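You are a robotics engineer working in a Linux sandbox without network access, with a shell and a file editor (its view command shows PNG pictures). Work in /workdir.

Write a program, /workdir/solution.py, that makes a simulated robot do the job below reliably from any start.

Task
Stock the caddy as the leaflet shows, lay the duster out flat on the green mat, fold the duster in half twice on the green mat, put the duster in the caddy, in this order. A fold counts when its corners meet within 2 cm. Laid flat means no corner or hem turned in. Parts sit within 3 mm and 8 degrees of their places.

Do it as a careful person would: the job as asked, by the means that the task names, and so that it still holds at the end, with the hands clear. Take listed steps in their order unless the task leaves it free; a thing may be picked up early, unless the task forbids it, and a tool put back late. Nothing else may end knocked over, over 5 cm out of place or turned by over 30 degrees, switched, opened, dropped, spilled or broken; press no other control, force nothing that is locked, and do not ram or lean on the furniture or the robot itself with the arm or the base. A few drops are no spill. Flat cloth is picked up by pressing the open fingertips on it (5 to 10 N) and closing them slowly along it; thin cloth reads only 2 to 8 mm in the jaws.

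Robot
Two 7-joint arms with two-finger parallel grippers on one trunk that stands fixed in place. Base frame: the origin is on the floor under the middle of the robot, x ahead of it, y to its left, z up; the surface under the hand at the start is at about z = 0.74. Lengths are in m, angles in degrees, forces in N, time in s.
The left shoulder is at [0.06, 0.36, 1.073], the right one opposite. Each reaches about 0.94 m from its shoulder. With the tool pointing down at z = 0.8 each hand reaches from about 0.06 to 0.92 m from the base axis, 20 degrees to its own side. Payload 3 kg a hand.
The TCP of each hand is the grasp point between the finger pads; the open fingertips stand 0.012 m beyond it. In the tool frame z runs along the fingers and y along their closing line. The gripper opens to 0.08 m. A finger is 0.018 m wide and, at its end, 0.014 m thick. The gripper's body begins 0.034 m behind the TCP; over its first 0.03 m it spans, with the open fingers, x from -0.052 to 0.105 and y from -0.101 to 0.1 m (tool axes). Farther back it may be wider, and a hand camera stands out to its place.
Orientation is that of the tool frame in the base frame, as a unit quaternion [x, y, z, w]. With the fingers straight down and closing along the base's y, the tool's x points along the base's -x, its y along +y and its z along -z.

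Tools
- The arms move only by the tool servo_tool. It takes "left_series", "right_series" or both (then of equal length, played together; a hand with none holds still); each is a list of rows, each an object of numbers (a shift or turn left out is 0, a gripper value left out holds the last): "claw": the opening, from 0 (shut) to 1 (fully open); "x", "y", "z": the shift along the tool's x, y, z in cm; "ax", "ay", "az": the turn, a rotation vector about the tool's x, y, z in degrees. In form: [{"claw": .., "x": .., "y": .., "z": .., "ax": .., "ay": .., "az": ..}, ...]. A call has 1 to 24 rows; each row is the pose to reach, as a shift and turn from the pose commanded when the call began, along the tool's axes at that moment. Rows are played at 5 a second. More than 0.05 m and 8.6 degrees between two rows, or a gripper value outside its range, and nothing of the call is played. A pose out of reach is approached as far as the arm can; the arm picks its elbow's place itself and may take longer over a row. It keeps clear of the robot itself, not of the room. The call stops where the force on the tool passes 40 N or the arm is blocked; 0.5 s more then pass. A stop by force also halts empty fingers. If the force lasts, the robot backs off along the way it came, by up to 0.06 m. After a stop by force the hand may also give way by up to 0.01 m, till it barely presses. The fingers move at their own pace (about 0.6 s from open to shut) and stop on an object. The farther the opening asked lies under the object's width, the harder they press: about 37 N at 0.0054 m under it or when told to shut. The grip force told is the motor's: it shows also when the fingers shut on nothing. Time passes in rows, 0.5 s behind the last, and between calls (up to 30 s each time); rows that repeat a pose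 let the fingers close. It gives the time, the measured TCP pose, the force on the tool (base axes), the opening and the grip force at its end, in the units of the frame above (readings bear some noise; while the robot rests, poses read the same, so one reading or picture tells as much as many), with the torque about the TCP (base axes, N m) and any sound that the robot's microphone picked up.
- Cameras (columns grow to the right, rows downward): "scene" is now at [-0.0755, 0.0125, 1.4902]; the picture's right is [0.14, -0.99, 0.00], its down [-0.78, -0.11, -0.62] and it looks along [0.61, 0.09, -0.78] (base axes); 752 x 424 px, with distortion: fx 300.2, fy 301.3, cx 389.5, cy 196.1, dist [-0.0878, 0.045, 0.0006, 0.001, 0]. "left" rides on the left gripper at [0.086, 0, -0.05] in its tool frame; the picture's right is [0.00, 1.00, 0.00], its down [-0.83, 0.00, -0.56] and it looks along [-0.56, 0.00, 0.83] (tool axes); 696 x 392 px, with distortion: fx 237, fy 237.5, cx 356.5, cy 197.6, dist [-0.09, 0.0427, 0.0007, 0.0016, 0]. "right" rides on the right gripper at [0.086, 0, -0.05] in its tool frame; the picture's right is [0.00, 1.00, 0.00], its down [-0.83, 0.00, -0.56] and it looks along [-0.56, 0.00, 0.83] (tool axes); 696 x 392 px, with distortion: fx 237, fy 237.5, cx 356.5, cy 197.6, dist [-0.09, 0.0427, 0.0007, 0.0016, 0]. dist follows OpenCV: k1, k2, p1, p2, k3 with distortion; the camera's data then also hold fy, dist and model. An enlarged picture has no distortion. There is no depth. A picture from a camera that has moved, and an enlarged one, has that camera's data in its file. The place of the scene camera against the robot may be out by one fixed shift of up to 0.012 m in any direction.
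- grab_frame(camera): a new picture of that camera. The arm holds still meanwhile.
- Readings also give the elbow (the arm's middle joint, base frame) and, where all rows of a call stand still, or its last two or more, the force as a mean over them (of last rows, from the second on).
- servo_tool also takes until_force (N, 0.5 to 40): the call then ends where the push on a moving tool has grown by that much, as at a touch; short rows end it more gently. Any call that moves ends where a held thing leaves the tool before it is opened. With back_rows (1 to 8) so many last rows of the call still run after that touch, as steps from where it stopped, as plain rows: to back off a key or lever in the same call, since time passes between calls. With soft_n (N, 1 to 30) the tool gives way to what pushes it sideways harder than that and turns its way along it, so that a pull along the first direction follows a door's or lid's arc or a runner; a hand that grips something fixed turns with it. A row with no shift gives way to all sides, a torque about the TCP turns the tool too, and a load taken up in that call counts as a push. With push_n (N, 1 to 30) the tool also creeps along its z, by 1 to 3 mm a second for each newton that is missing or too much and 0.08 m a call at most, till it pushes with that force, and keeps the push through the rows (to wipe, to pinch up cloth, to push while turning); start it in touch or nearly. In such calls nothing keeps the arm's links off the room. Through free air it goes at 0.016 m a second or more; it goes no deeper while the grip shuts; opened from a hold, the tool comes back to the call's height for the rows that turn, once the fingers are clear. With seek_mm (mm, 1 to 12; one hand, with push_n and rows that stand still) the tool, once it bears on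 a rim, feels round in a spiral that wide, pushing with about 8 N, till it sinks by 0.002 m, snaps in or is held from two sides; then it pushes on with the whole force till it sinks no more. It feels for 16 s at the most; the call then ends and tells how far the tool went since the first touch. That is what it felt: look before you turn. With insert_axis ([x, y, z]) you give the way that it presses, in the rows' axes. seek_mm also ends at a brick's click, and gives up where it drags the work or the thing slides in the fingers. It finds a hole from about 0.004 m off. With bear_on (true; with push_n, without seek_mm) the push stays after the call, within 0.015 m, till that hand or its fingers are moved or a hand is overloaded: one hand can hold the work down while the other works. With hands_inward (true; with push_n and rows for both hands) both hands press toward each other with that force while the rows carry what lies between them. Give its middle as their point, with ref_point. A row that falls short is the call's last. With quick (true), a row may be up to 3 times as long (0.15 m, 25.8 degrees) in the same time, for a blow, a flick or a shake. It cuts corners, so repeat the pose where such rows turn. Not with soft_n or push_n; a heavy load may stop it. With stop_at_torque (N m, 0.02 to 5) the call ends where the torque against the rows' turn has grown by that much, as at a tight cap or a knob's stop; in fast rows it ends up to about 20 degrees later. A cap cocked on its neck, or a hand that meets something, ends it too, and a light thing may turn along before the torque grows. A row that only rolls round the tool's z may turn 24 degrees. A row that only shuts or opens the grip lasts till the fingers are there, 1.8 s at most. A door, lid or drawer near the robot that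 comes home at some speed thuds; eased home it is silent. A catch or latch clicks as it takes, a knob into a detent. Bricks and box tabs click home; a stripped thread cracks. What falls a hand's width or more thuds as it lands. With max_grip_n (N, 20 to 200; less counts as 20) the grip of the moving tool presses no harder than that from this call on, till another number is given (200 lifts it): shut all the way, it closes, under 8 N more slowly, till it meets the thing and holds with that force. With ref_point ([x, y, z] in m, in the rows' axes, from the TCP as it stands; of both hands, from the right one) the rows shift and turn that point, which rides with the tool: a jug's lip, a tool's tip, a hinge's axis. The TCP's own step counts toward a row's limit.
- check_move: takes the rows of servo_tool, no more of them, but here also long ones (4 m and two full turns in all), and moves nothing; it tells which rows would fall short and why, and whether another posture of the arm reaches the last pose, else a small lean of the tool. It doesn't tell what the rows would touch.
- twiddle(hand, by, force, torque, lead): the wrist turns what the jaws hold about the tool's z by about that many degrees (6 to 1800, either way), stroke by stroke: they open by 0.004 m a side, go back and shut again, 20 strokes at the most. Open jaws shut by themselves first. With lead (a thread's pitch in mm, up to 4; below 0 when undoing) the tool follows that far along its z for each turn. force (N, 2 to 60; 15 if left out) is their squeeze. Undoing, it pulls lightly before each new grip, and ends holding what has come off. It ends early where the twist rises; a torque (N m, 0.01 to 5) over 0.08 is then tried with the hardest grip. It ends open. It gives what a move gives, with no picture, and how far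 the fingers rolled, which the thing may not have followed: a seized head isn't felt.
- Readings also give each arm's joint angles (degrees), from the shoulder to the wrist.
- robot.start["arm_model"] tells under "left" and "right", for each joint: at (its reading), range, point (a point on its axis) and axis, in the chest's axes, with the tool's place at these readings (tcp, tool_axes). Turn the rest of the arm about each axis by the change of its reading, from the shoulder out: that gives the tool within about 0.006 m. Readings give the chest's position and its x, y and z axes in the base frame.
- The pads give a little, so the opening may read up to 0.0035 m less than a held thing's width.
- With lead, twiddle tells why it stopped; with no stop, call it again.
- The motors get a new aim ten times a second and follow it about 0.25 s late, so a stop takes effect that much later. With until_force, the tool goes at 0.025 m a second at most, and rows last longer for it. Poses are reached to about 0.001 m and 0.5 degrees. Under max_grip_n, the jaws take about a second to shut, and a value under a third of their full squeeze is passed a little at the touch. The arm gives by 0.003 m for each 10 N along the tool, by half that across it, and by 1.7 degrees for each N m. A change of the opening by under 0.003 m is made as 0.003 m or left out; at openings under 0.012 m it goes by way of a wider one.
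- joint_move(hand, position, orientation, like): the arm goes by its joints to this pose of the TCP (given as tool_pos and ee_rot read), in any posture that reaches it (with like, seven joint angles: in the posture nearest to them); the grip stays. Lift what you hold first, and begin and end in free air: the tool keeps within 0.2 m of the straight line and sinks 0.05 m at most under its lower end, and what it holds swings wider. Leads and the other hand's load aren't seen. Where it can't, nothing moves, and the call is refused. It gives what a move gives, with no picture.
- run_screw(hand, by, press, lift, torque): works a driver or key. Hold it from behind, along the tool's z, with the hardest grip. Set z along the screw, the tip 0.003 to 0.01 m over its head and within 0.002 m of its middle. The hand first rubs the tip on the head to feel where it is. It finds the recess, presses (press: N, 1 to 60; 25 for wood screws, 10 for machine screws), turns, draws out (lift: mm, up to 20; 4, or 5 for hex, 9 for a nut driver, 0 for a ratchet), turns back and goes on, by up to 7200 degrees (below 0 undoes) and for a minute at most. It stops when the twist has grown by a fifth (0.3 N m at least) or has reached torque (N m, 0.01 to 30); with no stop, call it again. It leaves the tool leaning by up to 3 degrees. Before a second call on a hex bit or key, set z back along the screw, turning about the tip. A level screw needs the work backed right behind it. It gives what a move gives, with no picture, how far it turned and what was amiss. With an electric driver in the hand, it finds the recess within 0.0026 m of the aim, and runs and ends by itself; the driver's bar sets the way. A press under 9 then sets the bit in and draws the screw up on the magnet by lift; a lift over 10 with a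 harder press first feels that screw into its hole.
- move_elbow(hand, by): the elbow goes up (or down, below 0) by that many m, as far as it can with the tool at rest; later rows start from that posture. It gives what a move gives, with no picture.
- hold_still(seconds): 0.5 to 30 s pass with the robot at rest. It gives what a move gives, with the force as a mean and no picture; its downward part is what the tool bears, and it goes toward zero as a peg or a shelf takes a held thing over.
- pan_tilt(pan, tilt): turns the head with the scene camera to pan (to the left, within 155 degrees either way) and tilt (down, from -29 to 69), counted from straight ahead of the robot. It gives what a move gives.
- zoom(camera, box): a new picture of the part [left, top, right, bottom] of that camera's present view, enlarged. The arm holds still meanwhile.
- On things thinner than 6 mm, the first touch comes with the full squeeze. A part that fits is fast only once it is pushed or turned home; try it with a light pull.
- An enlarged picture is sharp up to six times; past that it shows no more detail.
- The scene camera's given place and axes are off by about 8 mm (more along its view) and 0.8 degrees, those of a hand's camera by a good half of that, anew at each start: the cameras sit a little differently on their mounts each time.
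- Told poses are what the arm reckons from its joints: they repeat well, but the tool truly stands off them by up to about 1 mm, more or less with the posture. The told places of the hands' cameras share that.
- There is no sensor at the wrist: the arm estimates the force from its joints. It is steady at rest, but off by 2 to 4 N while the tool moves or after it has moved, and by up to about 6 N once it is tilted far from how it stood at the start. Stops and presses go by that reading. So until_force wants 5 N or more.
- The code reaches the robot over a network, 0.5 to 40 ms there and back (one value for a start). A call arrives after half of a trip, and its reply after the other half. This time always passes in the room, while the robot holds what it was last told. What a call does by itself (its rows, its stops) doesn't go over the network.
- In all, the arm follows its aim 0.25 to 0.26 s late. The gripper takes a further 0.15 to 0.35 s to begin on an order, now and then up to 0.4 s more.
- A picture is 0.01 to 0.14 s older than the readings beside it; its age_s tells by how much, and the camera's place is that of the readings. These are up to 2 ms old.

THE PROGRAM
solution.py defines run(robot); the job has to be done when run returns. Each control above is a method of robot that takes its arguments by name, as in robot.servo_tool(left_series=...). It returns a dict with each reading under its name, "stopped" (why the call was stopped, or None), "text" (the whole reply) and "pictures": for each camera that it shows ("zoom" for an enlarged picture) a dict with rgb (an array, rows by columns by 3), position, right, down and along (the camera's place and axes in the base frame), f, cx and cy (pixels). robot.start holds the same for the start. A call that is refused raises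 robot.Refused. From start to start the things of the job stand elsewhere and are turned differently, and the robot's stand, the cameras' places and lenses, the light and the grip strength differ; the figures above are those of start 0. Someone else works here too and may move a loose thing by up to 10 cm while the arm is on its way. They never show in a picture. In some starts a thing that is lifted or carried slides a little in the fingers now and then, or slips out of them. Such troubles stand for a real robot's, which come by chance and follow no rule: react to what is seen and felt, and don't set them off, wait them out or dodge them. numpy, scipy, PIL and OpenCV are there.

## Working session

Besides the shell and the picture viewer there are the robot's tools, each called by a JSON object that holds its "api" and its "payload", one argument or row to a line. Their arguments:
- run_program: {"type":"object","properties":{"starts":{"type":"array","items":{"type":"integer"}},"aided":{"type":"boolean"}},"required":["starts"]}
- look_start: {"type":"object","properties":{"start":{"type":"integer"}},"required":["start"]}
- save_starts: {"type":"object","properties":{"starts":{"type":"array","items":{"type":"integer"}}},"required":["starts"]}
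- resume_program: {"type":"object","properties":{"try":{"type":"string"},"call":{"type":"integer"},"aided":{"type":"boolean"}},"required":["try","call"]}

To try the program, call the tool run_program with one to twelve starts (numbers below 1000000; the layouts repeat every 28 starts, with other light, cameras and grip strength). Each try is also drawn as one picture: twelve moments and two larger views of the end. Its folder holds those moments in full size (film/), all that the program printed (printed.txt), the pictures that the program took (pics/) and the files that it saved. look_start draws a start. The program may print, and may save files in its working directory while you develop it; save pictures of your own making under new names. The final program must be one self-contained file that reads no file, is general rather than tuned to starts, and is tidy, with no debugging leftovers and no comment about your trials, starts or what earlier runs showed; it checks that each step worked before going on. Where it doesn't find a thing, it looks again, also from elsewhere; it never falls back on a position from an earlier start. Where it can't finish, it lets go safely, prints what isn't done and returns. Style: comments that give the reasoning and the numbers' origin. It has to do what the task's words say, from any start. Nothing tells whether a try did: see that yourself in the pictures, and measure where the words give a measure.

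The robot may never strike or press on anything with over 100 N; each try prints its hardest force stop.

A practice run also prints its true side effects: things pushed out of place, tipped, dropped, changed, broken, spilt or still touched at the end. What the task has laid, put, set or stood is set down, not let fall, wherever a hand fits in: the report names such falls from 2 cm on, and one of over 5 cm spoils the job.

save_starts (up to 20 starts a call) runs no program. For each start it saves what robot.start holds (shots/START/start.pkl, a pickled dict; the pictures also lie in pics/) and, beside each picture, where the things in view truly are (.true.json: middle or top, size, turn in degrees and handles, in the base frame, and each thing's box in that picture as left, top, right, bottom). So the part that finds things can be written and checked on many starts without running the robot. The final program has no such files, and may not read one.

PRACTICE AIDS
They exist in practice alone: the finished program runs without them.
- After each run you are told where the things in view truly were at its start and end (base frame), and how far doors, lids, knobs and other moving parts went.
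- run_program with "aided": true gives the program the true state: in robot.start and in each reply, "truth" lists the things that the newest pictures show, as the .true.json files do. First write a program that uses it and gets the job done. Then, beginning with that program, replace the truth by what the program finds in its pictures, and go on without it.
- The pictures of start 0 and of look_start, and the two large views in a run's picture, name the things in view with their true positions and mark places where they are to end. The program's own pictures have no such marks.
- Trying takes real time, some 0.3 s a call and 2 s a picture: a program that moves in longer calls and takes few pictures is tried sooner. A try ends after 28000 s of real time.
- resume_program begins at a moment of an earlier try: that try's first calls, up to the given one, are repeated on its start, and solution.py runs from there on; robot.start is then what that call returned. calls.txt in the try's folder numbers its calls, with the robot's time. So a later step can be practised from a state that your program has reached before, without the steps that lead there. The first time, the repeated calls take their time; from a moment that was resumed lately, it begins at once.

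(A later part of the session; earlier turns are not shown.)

View /workdir/view/m.png

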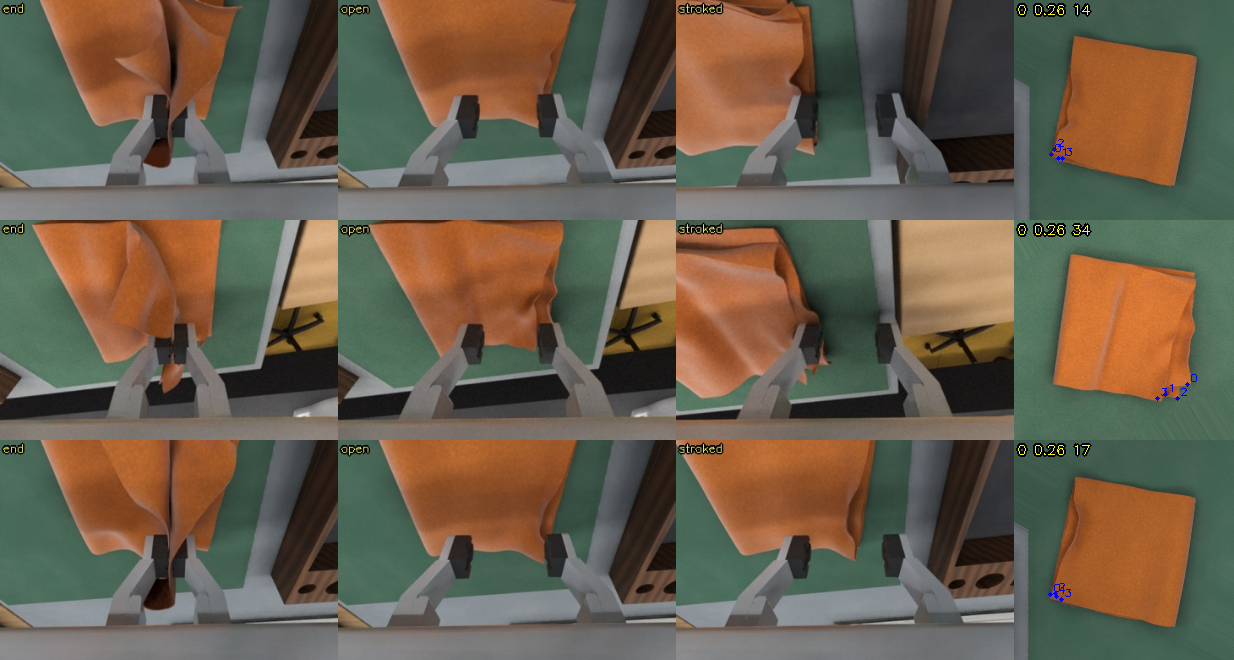

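```bash
cd /workdir; wc -l src/*.py; cat src/65_duster.py
```

```text
    70 src/00_head.py
    67 src/10_geometry.py
    94 src/20_camera.py
   340 src/30_arm.py
   111 src/40_table.py
   142 src/45_caddy.py
   232 src/50_parts.py
   326 src/55_stock.py
   128 src/60_outline.py
   450 src/65_duster.py
  1960 total


# ---------------------------------------------------------------------- handling the duster

# The fingers close along `inward` and end at `point`. With `slide`, the outer finger starts on the
# mat and sweeps the hem up against the inner one, so that the hem stands between the pads and falls
# out flat when they open. `tilt` lowers the outer finger, so that it gets under the hem.
Grip = namedtuple("Grip", "point inward opening slide tilt", defaults=(0.0, 0.0))

HOLD = 0.025      # how much of a hem is taken between the pads
INSET = 0.032     # from the end of a hem to the middle of the fingers
TIP_HOLD = 0.023  # how much of a tip is taken; from the side, a little less
SKIM = 0.0185     # the TCP's height at which the fingertips pass 2 mm over one layer on the mat
PRESS = 0.0136    # and the one at which they press on it with 7 N, the arm giving by 2 mm
HOVER = 0.12      # from where a hand comes straight down
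LAYER = 0.002     # what each further layer adds
RAISED = 0.03     # a hem that is let go this high isn't creased by the fingertips, and falls out flat
LEAN = 0.018      # by how much it then falls forward
HEM_SPAN = SIDE - math.sqrt(2) * TIP_HOLD
DIAGONAL_SPAN = math.sqrt(2) * HEM_SPAN

# How the duster lies down from one corner, from opposite ones and from both ends of a hem: how far
# it hangs, how far apart the hands are at the most, its outline, and the pairs of grips that may
# follow, each with its closing line and the places it goes to. Places count from between the hands,
# along the way of laying and across it.
Outcome = namedtuple("Outcome", "hang span outline sequels")
KITE = Outcome(0.33, 0.0, [(0.03, -0.02), (0.03, 0.02), (-0.2, 0.08), (-0.33, 0), (-0.2, -0.08)],
               [[(0, [(0.015, 0)]), (0, [(-DIAGONAL_SPAN - 0.015, 0)])]])
TRIANGLE = Outcome(0.19, DIAGONAL_SPAN, [(0.015, -0.18), (0.015, 0.18), (-0.19, 0.03), (-0.19, -0.03)],
                   [[(90, [(0, side * (DIAGONAL_SPAN / 2 + 0.015))]), (0, [(-DIAGONAL_SPAN / 2 - 0.015, 0)])] for side in (-1, 1)])
SQUARE = Outcome(SIDE - HOLD, HEM_SPAN, [(x, y) for x in (HOLD, HOLD - SIDE) for y in (-SIDE / 2, SIDE / 2)],
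                 [[(0, [(x, side * (SIDE / 2 - 0.024)) for x in (0.015, 1.5 * HOLD - SIDE)]) for side in (-1, 1)]])


def hem_grip(edge, inward, hold=HOLD, tilt=1.5):
    opening = hold + 0.008
    return Grip(edge + hold * inward, inward, opening, opening / 2, tilt)


def tip_grips(tip, extra):
    """Ways of taking a tip, the best first: from the front, from half the side, and across it."""
    point = tip.point + (TIP_HOLD + extra) * tip.inward
    ways = [(TIP_HOLD + extra - 0.003 * bool(off), way(heading(tip.inward) + off)) for off in (0, -45, 45)]
    grips = [hem_grip(point - hold * inward, inward, hold) for hold, inward in ways]
    return grips + [Grip(point, leftward(tip.inward), 0.036)]


def hem_stroke(onward):
    """After a hem has been let go from on high, the back finger pushes it over, if it hasn't fallen, and
    then skims over it: where the jaws had doubled it, its edge stands up."""
    return [at(ahead * onward, -down) for ahead, down in ((0.026, 0), (0.032, RAISED), (0.044, RAISED), (0.051, RAISED), (0.058, RAISED))]


def closer(paths, slack):
    """The paths of two hands, brought nearer to each other by `slack`; that of one hand as it is."""
    if len(paths) == 1:
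        return paths
    return {hand: [(p + slack / 2 * unit(q - p), R) for (p, R), (q, _) in zip(paths[hand], paths[other(hand)])] for hand in paths}


def stations(grip, points=()):
    """Waypoints (x, y, z, heading of the camera's side) that begin where the fingers come down."""
    points = [(grip.point - grip.slide * grip.inward, SKIM, 0), *points]
    return [(*xy, z, heading(grip.inward) + 90 + turn) for xy, z, turn in points]


def laying(outcome, widest):
    """The hands' way from on high to where they let go: (distance before the end, height, span).

    At first they come down less steeply than the cloth is paid out, which drags its far end by some
    0.04 and so pulls it straight. Then they go more steeply, so that it is slack when they let go."""
    hang, span = outcome.hang, min(outcome.span, widest)
    ending = [(0.064, 0.135), (0.035, 0.07), (LEAN, SKIM + RAISED)] if outcome is SQUARE else [(0.045, 0.038), (0.02, SKIM + LAYER), (0, SKIM + LAYER)]
    return [(hang + 0.05, max(hang + 0.045, 0.31), widest)] + [(*step, span) for step in [(hang + 0.05, hang + 0.03), (hang + 0.01, hang), *ending]]


class Duster:
    """Lays the duster out, folds it and puts it away, looking at it anew after every move."""

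    LIMIT = 7   # the highest cost that is taken on: some 4 mm are then left to the nearest thing

    def __init__(self, rig, stocking):
        self.rig, self.stocking = rig, stocking
        self.shape, self.places = None, {}
        self.misses = 0      # pinches in a row that have come up empty
        self.setbacks = 0    # moves in a row that were to end as a square and didn't
        self.held = None     # where the hands let go of it last
        self.folds = []      # the ways in which it has been folded
        self.rig.solids["tray"] = Solid(stocking.caddy.place([0, 0], RIM / 2), at(CADDY_HALF, RIM / 2), spin(stocking.caddy.turn))

    def look(self, expected):
        self.shape = find_duster(self.rig, self.stocking.caddy, expected)
        return self.shape

    # Choosing hands and ways.

    def rate(self, options, ignore=()):
        """The cost of each option, which has waypoints for one grip or for two, with the hands that
        suit it best; and for each of its grips that hand, its poses and its first posture."""
        rig, options, weighed = self.rig, np.array(options), {}
        count = options.shape[1]
        for hand, j, flip in itertools.product(HANDS, range(count), (0, 180)):
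            paths = [[(station[:3], downward(station[3] + flip)) for station in option[j]] for option in options]
            paths = [[(at(path[0][0], HOVER), path[0][1])] + path for path in paths]
            weighed[hand, j, flip] = (paths, *rig.weigh(hand, paths, 0.04, ignore))
        least, picks = np.full(len(options), np.inf), [None] * len(options)
        for hands, flips in itertools.product(itertools.permutations(HANDS, count), itertools.product((0, 180), repeat=count)):
            paths, costs, postures = zip(*(weighed[key] for key in zip(hands, range(count), flips)))
            if count == 2:
                gaps = arms_apart(*(rig.arms[hand].balls(q.reshape(-1, 7)) for hand, q in zip(hands, postures)))
                costs += (np.interp(gaps.reshape(len(options), -1).min(1), [-0.1, 0.008, 0.02, 0.045], [100, 5.5, 4.5, 0]),)
            cost = 0.8 * np.max(costs, 0) + 0.2 * np.sum(costs, 0)
            for i in np.flatnonzero(cost < least):
                least[i], picks[i] = cost[i], [(hand, path[i][1:], q[i, 0]) for hand, path, q in zip(hands, paths, postures)]
        return least, picks

    def free(self, points):
        """Whether cloth can lie at all of these places."""
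        points = np.array([at(point, 0.01) for point in points])
        return on_table(points, 0.012).all() and all(solid.distance(points).min() > 0.01 for solid in self.rig.solids.values())

    def places_for(self, outcome):
        """Where the duster can be laid down with this outcome, as (heading, end of the hands' way,
        middle, penalty), the best few for each heading. The penalty tells how hard the grips would be
        that are to follow, and grows a little with the distance from the mat's middle."""
        if outcome.hang not in self.places:
            if outcome is SQUARE:
                directions = [axis + off for axis in range(0, 360, 90) for off in (0, -6, 6, -12, 12)]
                centres = level_grid([0, 0], [0.027, 0.036], 0, 0.009)
            else:
                directions, centres = range(0, 360, 15), level_grid([0.02, 0], [0.08, 0.06], 0, 0.02)
            outline, places, sequels = np.array(outcome.outline), [], []
            for direction, centre in itertools.product(directions, centres[..., :2].reshape(-1, 2)):
                axes = np.array([way(direction), way(direction + 90)])
                end = centre - (outline.min(0) + outline.max(0)) / 2 @ axes
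                points = end + outline @ axes
                if (np.abs(points) < MAT_HALF - 0.007).all() if outcome is SQUARE else self.free([*points, *points - 0.04 * axes[0]]):
                    places.append((direction, end, centre))
                    sequels += [[[(*(end + point @ axes), SKIM, direction + closing + 90) for point in points] for closing, points in pair] for pair in outcome.sequels]
            costs = np.minimum(self.rate(sequels)[0], 20).reshape(len(places), -1)
            places = [(*place, (cost.min() + cost.mean()) / 2 + 10 * length(place[2])) for place, cost in zip(places, costs)]
            self.places[outcome.hang] = [place for _, group in itertools.groupby(places, lambda place: place[0])
                                         for place in sorted(group, key=lambda place: place[3])[:12 if outcome is SQUARE else 5]]
        return self.places[outcome.hang]

    def plan_lay(self, grips, outcome, widest):
        """The cost, place and hands for laying the duster down once it hangs from these grips."""
        middle, chord = np.mean([grip.point for grip in grips], 0), grips[-1].point - grips[0].point
        # On the way up two hands turn, so that the cloth leaves them without a twist: their closing
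        # line comes to lie along a diagonal, but across a hem.
        across = heading(grips[0].inward) + 90 if outcome is KITE else heading(chord)
        twists = [wrap(across + 90 * (outcome is not TRIANGLE) - heading(grip.inward), 180) for grip in grips]
        options, penalties, places = [], [], []
        for place, half_turn in itertools.product(self.places_for(outcome), (90, -90)):
            direction, end, _, penalty = place
            turn = wrap(direction + half_turn - across)
            # A hem is best turned over, so that what was doubled in the jaws comes to lie on top.
            flipped = way(direction - turn) @ (self.shape.middle - middle) > 0
            if abs(turn) < 135:
                steps = [(end - before * way(direction), z, span, 1) for before, z, span in laying(outcome, widest)]
                top, height = steps[0][:2]
                steps[:0] = [(middle + (top - middle) * share, height * rise, length(chord), share) for share, rise in ((0.1, 0.4), (0.5, 0.85), (1, 1))]
                options.append([stations(grip, [(xy + side * span / 2 * way(across + share * turn), z, share * (turn + twist))
                                                for xy, z, span, share in steps]) for grip, twist, side in zip(grips, twists, (-1, 1))])
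                penalties.append(penalty + 0.005 * abs(turn) + (4 if outcome is SQUARE and not flipped else 0))
                places.append(place)
        if not options:
            return np.inf, None, None
        costs, picks = self.rate(options)
        i = np.argmin(costs + penalties + 100 * (costs > self.LIMIT))
        return costs[i], places[i], picks[i]

    # Pinching and letting go.

    def has_cloth(self, hand):
        """One layer reads 1.5 mm, and empty jaws read nil."""
        return 0.0006 < self.rig.opening(hand) < 0.02

    def pinch(self, hand, grip, low):
        """Press the open fingertips on the cloth, or on a heap of it, and close them slowly."""
        rig = self.rig
        touched = rig.glide({hand: [low]}, 0.02, ease=1, until_force=8)
        p, R = rig.pose(hand)
        p, slide = p - (0.0025 if touched else SKIM - PRESS - TUNE['deep']) * UP, at(grip.slide * grip.inward, 0)
        rows = [(p, R, grip.opening)] * 3 + [(p + slide * k / 3, R, grip.opening) for k in (1, 2, 3) if grip.slide]
        rows += [(p + slide, R, grip.opening * k / 5) for k in (4, 3, 2, 1, 0, 0, 0, 0)]
        rig.play({hand: rows})
        rig.set_opening([hand], 0, 3)
        return self.has_cloth(hand)

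    def take(self, grips, hands):
        """Bring the hands over their grips and pinch the duster. If it has been moved, they stay empty."""
        rig, low = self.rig, {}
        for grip, (hand, path, _) in zip(grips, hands):
            rise = (grip.opening / 2 + 0.014) * math.sin(math.radians(grip.tilt))
            if (np.abs(path[0][0][:2]) > MAT_HALF + 0.01).any():
                rise -= MAT_TOP
            low[hand] = path[0][0] + rise * UP, spin(-grip.tilt, at(leftward(grip.inward), 0)) @ path[0][1]
        # Each hand comes in by itself, well apart from the other; the last stretch they go together.
        middle = np.mean([p for p, _ in low.values()], 0)
        for grip, (hand, _, posture) in list(zip(grips, hands)) * 2:
            goal = at(low[hand][0] + (0.04 * unit(low[hand][0] - middle) if len(grips) == 2 else 0), HOVER), low[hand][1]
            if not rig.reached(hand, goal, 0.03):
                rig.travel(hand, goal, posture, opening=grip.opening, alone=len(grips) == 1)
                if len(grips) == 2:
                    rig.straighten(hand, 0.3)
        rig.glide({hand: [(p + 0.065 * UP, R)] for hand, (p, R) in low.items()}, 0.15)
        if not all(rig.reached(hand, (p + 0.065 * UP, R)) for hand, (p, R) in low.items()):
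            self.misses += 1
            return False
        rig.glide({hand: [(p + 0.015 * UP, R)] for hand, (p, R) in low.items()}, 0.1, ease=1)
        if all(self.pinch(hand, grip, low[hand]) for hand, grip in zip(low, grips)) and all(map(self.has_cloth, low)):
            self.misses = 0
            return True
        self.misses += 1
        self.let_go(low)
        return False

    def let_go(self, hands, stroke=(), opening=0.04):
        """Open, make the stroke (a list of shifts) as far as there is room for it, and rise."""
        rig = self.rig
        rig.set_opening(hands, opening)
        paths = {hand: [(p + shift, R) for shift in (np.zeros(3), *stroke)] for hand in hands for p, R in [rig.pose(hand)]}
        costs = np.max([rig.weigh(hand, [[pose] for pose in path], opening, ["tray"], rig.joints(hand))[0] for hand, path in paths.items()], 0)
        count = np.cumprod(costs <= max(self.LIMIT, costs[0])).sum()
        paths = {hand: path[:count] + [(path[count - 1][0] + 0.03 * UP, path[0][1])] for hand, path in paths.items()}
        rig.glide(paths, 0.06, ease=1)
        rig.glide({hand: [(at(path[-1][0], max(path[-1][0][2] + 0.01, HOVER)), path[0][1])] for hand, path in paths.items()}, 0.15)

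    def carry(self, paths, speed, **options):
        """Go along the paths for as long as both hands have the duster. A bunched pinch settles
        thinner under the load, which the robot takes for a loss."""
        rig, hand = self.rig, next(iter(paths))
        while "left the tool" in (rig.glide(paths, speed, **options) or "") and all(map(self.has_cloth, paths)):
            distances = [length(p - rig.pose(hand)[0]) for p, _ in paths[hand]]
            first = min(int(np.argmin(distances)) + 1, len(distances) - 1)
            paths = {each: path[first:] for each, path in paths.items()}
        return all(map(self.has_cloth, paths))

    def put_back(self, hands):
        """A hand has lost the duster: the other one sets its part down where it took it."""
        lows = {hand: [path[1], path[0]] for hand, path, _ in hands}
        if any(map(self.has_cloth, lows)):
            self.rig.glide(lows, 0.1)
        self.let_go(lows)

    # Laying it out.

    def lay(self, choices, outcome, widest=0.0):
        """Lift the duster by the first of these sets of grips that comes easily, draw them apart
        till it is taut, and lay it down in one drawn-out move. False if the arms can't do that."""
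        rig = self.rig
        costs = self.rate([[stations(grip) for grip in grips] for grips in choices])[0]
        best = np.argmin(costs + 0.5 * np.arange(len(costs)) + 100 * (costs > self.LIMIT))
        if costs[best] > self.LIMIT:
            return False
        cost, place, hands = self.plan_lay(choices[best], outcome, widest)
        if cost > self.LIMIT:
            return False
        if not self.take(choices[best], hands):
            self.look(self.shape.middle)
            return True

        def stretch(first, last, slack=0.0):
            return closer({hand: path[first:last] for hand, path, _ in hands}, slack)

        if not self.carry(stretch(1, 4), 0.15, ease=4, rest=4) and rig.pose(hands[0][0])[0][2] < 0.15:
            self.put_back(hands)
            self.look(self.shape.middle)
            return True
        slack = 0.0
        if len(hands) == 2:
            rig.glide(stretch(3, 5), 0.012, ease=1, until_force=5)
            slack = max(0.0, min(outcome.span, widest) - length(rig.pose("left")[0] - rig.pose("right")[0]))
        self.carry(stretch(5, None, slack), 0.11, ease=3)
        self.held = np.array([rig.pose(hand)[0][:2] for hand, _, _ in hands])
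        self.let_go([hand for hand, _, _ in hands], hem_stroke(way(place[0])) if outcome is SQUARE else [at(0.037 * way(place[0]), 0)] if outcome is KITE else [])
        self.look(place[2])
        return True

    def hem_grips(self, k, hold, inset):
        """A grip near each end of a side."""
        shape, along = self.shape, unit(self.shape.sides[k])
        return [hem_grip(shape.nearest(shape.corners[i] + sign * inset * along), leftward(along), hold) for i, sign in ((k, 1), (k - 3, -1))]

    def lay_by_hem(self):
        """Lay a duster that lies nearly open down anew, from its soundest hem."""
        shape = self.shape
        doubts = np.abs(shape.lengths - SIDE) + shape.shortfalls + np.roll(shape.shortfalls, -1)
        if self.held is not None:
            doubts -= 0.3 * np.linalg.norm(shape.middles - self.held.mean(0), axis=1)
        hold = HOLD + 0.003 * (self.misses % 2)
        return any(self.lay([self.hem_grips(k, hold, inset)], SQUARE, SIDE - 2 * inset + 0.006) for k in np.argsort(doubts) for inset in sorted({TUNE["inset"], 0.024})[::-1])

    def smooth(self, k):
        """Stroke a corner that curls in outwards, along the diagonal and just over the cloth."""
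        rig, corner, outward = self.rig, self.shape.corners[k], unit(self.shape.corners[k] - self.shape.middle)
        ends = [(corner - 0.05 * outward, SKIM + 0.08), (corner - 0.05 * outward, SKIM - 0.0005), (corner + 0.008 * outward, SKIM - 0.0005)]
        costs, picks = self.rate([[[(*xy, z, heading(outward) + side) for xy, z in ends]] for side in (90, 60, 120, 30, 150, 0)])
        best = np.argmin(costs + 0.3 * np.arange(len(costs)))
        (hand, path, posture), = picks[best]
        if costs[best] < self.LIMIT and rig.travel(hand, path[0], posture, opening=0.002):
            rig.glide({hand: [(path[1][0] + 0.012 * UP, path[1][1])]}, 0.15)
            rig.glide({hand: path[1:]}, 0.04, ease=1)
            rig.glide({hand: [(at(path[2][0], HOVER), path[2][1])]}, 0.15)

    def spread(self):
        """One move towards laying the duster flat.

        However it is held, its lowest point is a corner, and that is laid down first. Hung from a
        corner it lies down as a kite; drawn taut between the kite's ends, as a triangle; and drawn
        taut between the triangle's apex and one of its ends, which are the ends of a hem, as a square."""
        if self.shape.area > 0.75 * SIDE ** 2 and self.misses < 4 and self.lay_by_hem():
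            return
        tips, extra = self.shape.tips(self.held), 0.006 * (self.misses % 2)
        moves = [(0.1 * (0.5 + tip.chance), [tip], KITE) for tip in tips]
        for a, b in itertools.combinations(tips, 2):
            apart = length(a.point - b.point)
            if apart > SIDE + 0.015:
                moves.append((0.25 * (a.chance * b.chance + max(a.chance, b.chance)), [a, b], TRIANGLE))
            elif apart > 0.16:
                moves.append((a.chance * b.chance * min(1, (apart / 0.21) ** 2), [a, b], SQUARE))
        # The two corners at a triangle's apex may be pinched together time after time: then start afresh.
        moves.sort(key=lambda move: -move[0] - (self.setbacks >= 2 and move[2] is KITE))
        for _, chosen, outcome in moves[self.misses // 2:]:
            ways = sorted(itertools.product(range(4), repeat=len(chosen)), key=sum)
            grips = [tip_grips(tip, extra) for tip in chosen]
            if self.lay([[options[i] for options, i in zip(grips, picked)] for picked in ways], outcome, 0.0 if outcome is KITE else DIAGONAL_SPAN + 0.015):
                if not self.misses:
                    self.setbacks = self.setbacks + 1 if outcome is SQUARE and self.shape.area < 0.75 * SIDE ** 2 else 0
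                return
        raise Unfinished("the duster lies out of reach")

    def lies_open(self):
        """With its thickness, the flat duster shows 5 mm larger than it is, and so 4 % in area. A hem
        that stands on edge takes 10 mm or more off that."""
        shape = self.shape
        return shape.area > 0.99 * SIDE ** 2 and shape.lengths.min() > SIDE - 0.007 and (np.abs(shape.outline) < MAT_HALF).all()

    def lay_flat(self):
        """A corner that only curls up stays within 9 mm of where the hems meet; one that is turned in doesn't."""
        for _ in range(TUNE["moves"]):
            if self.lies_open() and self.shape.shortfalls.max() > 0.009:
                for k in np.flatnonzero(self.shape.shortfalls > 0.009):
                    self.smooth(k)
                self.look(self.shape.middle)
            if self.lies_open() and self.shape.shortfalls.max() < 0.009:
                return
            self.spread()
        raise Unfinished("the duster won't lie flat")

    # Folding it.

    def plan_fold(self, choices, arch):
        """Each choice is a list of grips with where each is to end, the stroke from there, and a penalty."""
        options = [[stations(grip, [(grip.point + (goal - grip.point) * share, z, 0) for share, z in arch]) for grip, goal in moves]
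                   for moves, _, _ in choices]
        costs, picks = self.rate(options)
        i = np.argmin(costs + [penalty for _, _, penalty in choices] + 100 * (costs > self.LIMIT))
        return costs[i], choices[i], picks[i]

    def fold(self, choices, arch):
        """Make the fold that comes easiest. False if the duster has only been pinched in vain or put back."""
        cost, (moves, stroke, _), hands = self.plan_fold(choices, arch)
        if cost > self.LIMIT:
            return False
        done = self.take([grip for grip, _ in moves], hands)
        if done and self.carry({hand: path[1:] for hand, path, _ in hands}, 0.1, ease=4):
            self.let_go([hand for hand, _, _ in hands], stroke, 0.04 if len(hands) == 2 else 0.03)
            self.folds.append(moves[0][0].inward)
        elif done:
            self.put_back(hands)
            done = False
        self.look(self.shape.middle)
        return done

    def fold_first(self):
        """Both hands carry one hem over onto the one across from it."""
        shape, choices = self.shape, []
        for k, inset in itertools.product(range(4), {TUNE["inset"], 0.024}):
            along = -unit(shape.sides[k - 2])
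            onward = leftward(along)
            grips, middle = self.hem_grips(k, TUNE["hold1"], inset), shape.middles[k - 2] - (TUNE["hold1"] + LEAN - TUNE["over1"]) * onward
            half = length(grips[1].point - grips[0].point) / 2 + 0.0015
            penalty = 3 * (inset != TUNE['inset']) + 3 * abs(onward[1]) + 20 * (onward[1] > 0.7) + (0 if self.held is None else TUNE["same"] * length(shape.middles[k] - self.held.mean(0)))
            choices.append(([(grip, middle + sign * half * along) for grip, sign in zip(grips, (-1, 1))], hem_stroke(onward), penalty))
        # An arch a third as high as it is long keeps the carried half slack, so the other stays put.
        low = SKIM + LAYER + RAISED
        return self.fold(choices, [(0.06, 0.035), (0.3, 0.075), (0.5, 0.085), (0.75, 0.075), (0.95, low + 0.01), (1, low)])

    def fold_second(self):
        """One hand carries a short edge, both layers of it, over onto the other. It stays low, so that
        the ends of the edge rest on the lower half and don't hang down and turn in."""
        shape, choices, hold = self.shape, [], TUNE["hold2"]
        hems = shape.facing(self.folds[0])
        for k in ((hems + 1) % 4, (hems + 3) % 4):
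            start, end = (shape.middles[i] + TUNE["bias2"] * self.folds[0] for i in (k, k - 2))
            inward, onward = leftward(unit(shape.sides[k])), unit(end - start)
            goal = end - (hold - TUNE["over2"]) * onward + TUNE["aim2"] * self.folds[0]
            stroke = [share * at(TUNE["stroke2"] * onward + TUNE["aside2"] * self.folds[0], TUNE["up2"]) for share in (0.5, 0.75, 1)]
            choices.append(([(hem_grip(shape.nearest(start), inward, hold, TUNE["tilt2"]), goal)], stroke, 2 * inward[1]))
        top = TUNE["top2"]
        return self.fold(choices, [(0.06, 0.033), (0.3, top), (0.5, top), (0.7, top - 0.003), (0.94, 0.033), (1, SKIM + 3 * LAYER)])

    def iron(self):
        """Set the shut fingertips on the middle of the carried edge and spread them to its ends."""
        rig, shape = self.rig, self.shape
        k = shape.facing(self.folds[-1])
        point = shape.middles[k] + 0.014 * leftward(unit(shape.sides[k]))
        costs, picks = self.rate([[[(*point, z, heading(shape.sides[k]) + 90) for z in (0.11, 0.04, TUNE["iron"])]]])
        (hand, path, posture), = picks[0]
        if costs[0] < self.LIMIT and rig.travel(hand, path[0], posture, opening=0.002):
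            rig.glide({hand: [path[1]]}, 0.15)
            rig.glide({hand: [path[2]]}, 0.03, ease=1)
            rig.play({hand: [(*path[2], opening) for opening in np.minimum(np.arange(1, 12) * 0.01, FULL_OPENING)]})
            rig.glide({hand: [path[1], path[0]]}, 0.1)
        self.look(shape.middle)

    # Putting it away.

    def stow(self):
        """Take the folded duster by the middle of its last fold and draw it over the rim into the tray.

        It stays low and trails behind the hand, so that all its layers keep their places."""
        rig, shape, caddy, hold = self.rig, self.shape, self.stocking.caddy, TUNE["hold3"]
        k = shape.facing(-self.folds[int(self.folds[1][1] < self.folds[0][1] + 0.3)])
        inward = leftward(unit(shape.sides[k]))
        grip = hem_grip(shape.nearest(shape.middles[k] + TUNE["aside3"] * self.folds[0]), inward, hold, TUNE["tilt3"])
        onward, low, top = way(caddy.turn + 90), SKIM + FELT - MAT_TOP + 3 * LAYER, TUNE["top3"]
        end = caddy.place(caddy.TRAY_MIDDLE, 0)[:2] + (SIDE / 4 - hold + 0.008) * onward
        # A Bezier curve that leaves the way the fold faces and meets the rim squarely.
        knots = np.array([grip.point, grip.point - 0.06 * inward, end - 0.2 * onward, end - 0.13 * onward])
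        steps = [(grip.point - 0.004 * inward, 0.032, 0)]
        for t in (0.2, 0.4, 0.6, 0.8, 1):
            lead = [(1 - t) ** 2, 2 * t * (1 - t), t * t] @ np.diff(knots, axis=0)
            xy = [(1 - t) ** 3, 3 * t * (1 - t) ** 2, 3 * t * t * (1 - t), t ** 3] @ knots
            steps.append((xy, top if (end - xy) @ onward < 0.24 else 0.038, wrap(heading(lead) - heading(-inward))))
        steps += [(end + beyond * onward, z, steps[-1][2]) for beyond, z in ((-0.09, top - 0.005), (-0.03, low + 0.008), (0, low))]
        costs, picks = self.rate([[stations(grip, steps)]], ["tray"])
        if costs[0] > self.LIMIT:
            raise Unfinished("the hands can't get into the tray")
        (hand, path, _), = picks[0]
        if self.take([grip], picks[0]):
            self.carry({hand: path[1:]}, 0.07, ease=4)
            self.let_go([hand])
        self.look(rig.pose(hand)[0][:2])


TUNE = dict(moves=12, hold1=0.024, inset=0.035, tipS=0.026, tipK=0.035, same=30, deep=0.0, open=0.03, over1=0.0, up1=0.0, far=1, hold2=0.034, bias2=0.0, tilt2=1.5, over2=0.005, stroke2=0.045, up2=0.003, top2=0.04, aim2=0.004, aside2=0.012, iron=0.0225,
            hold3=0.026, aside3=0.0, tilt3=1.5, top3=0.055, stroke3=0.0, up3=0.004, open3=0.03)
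```

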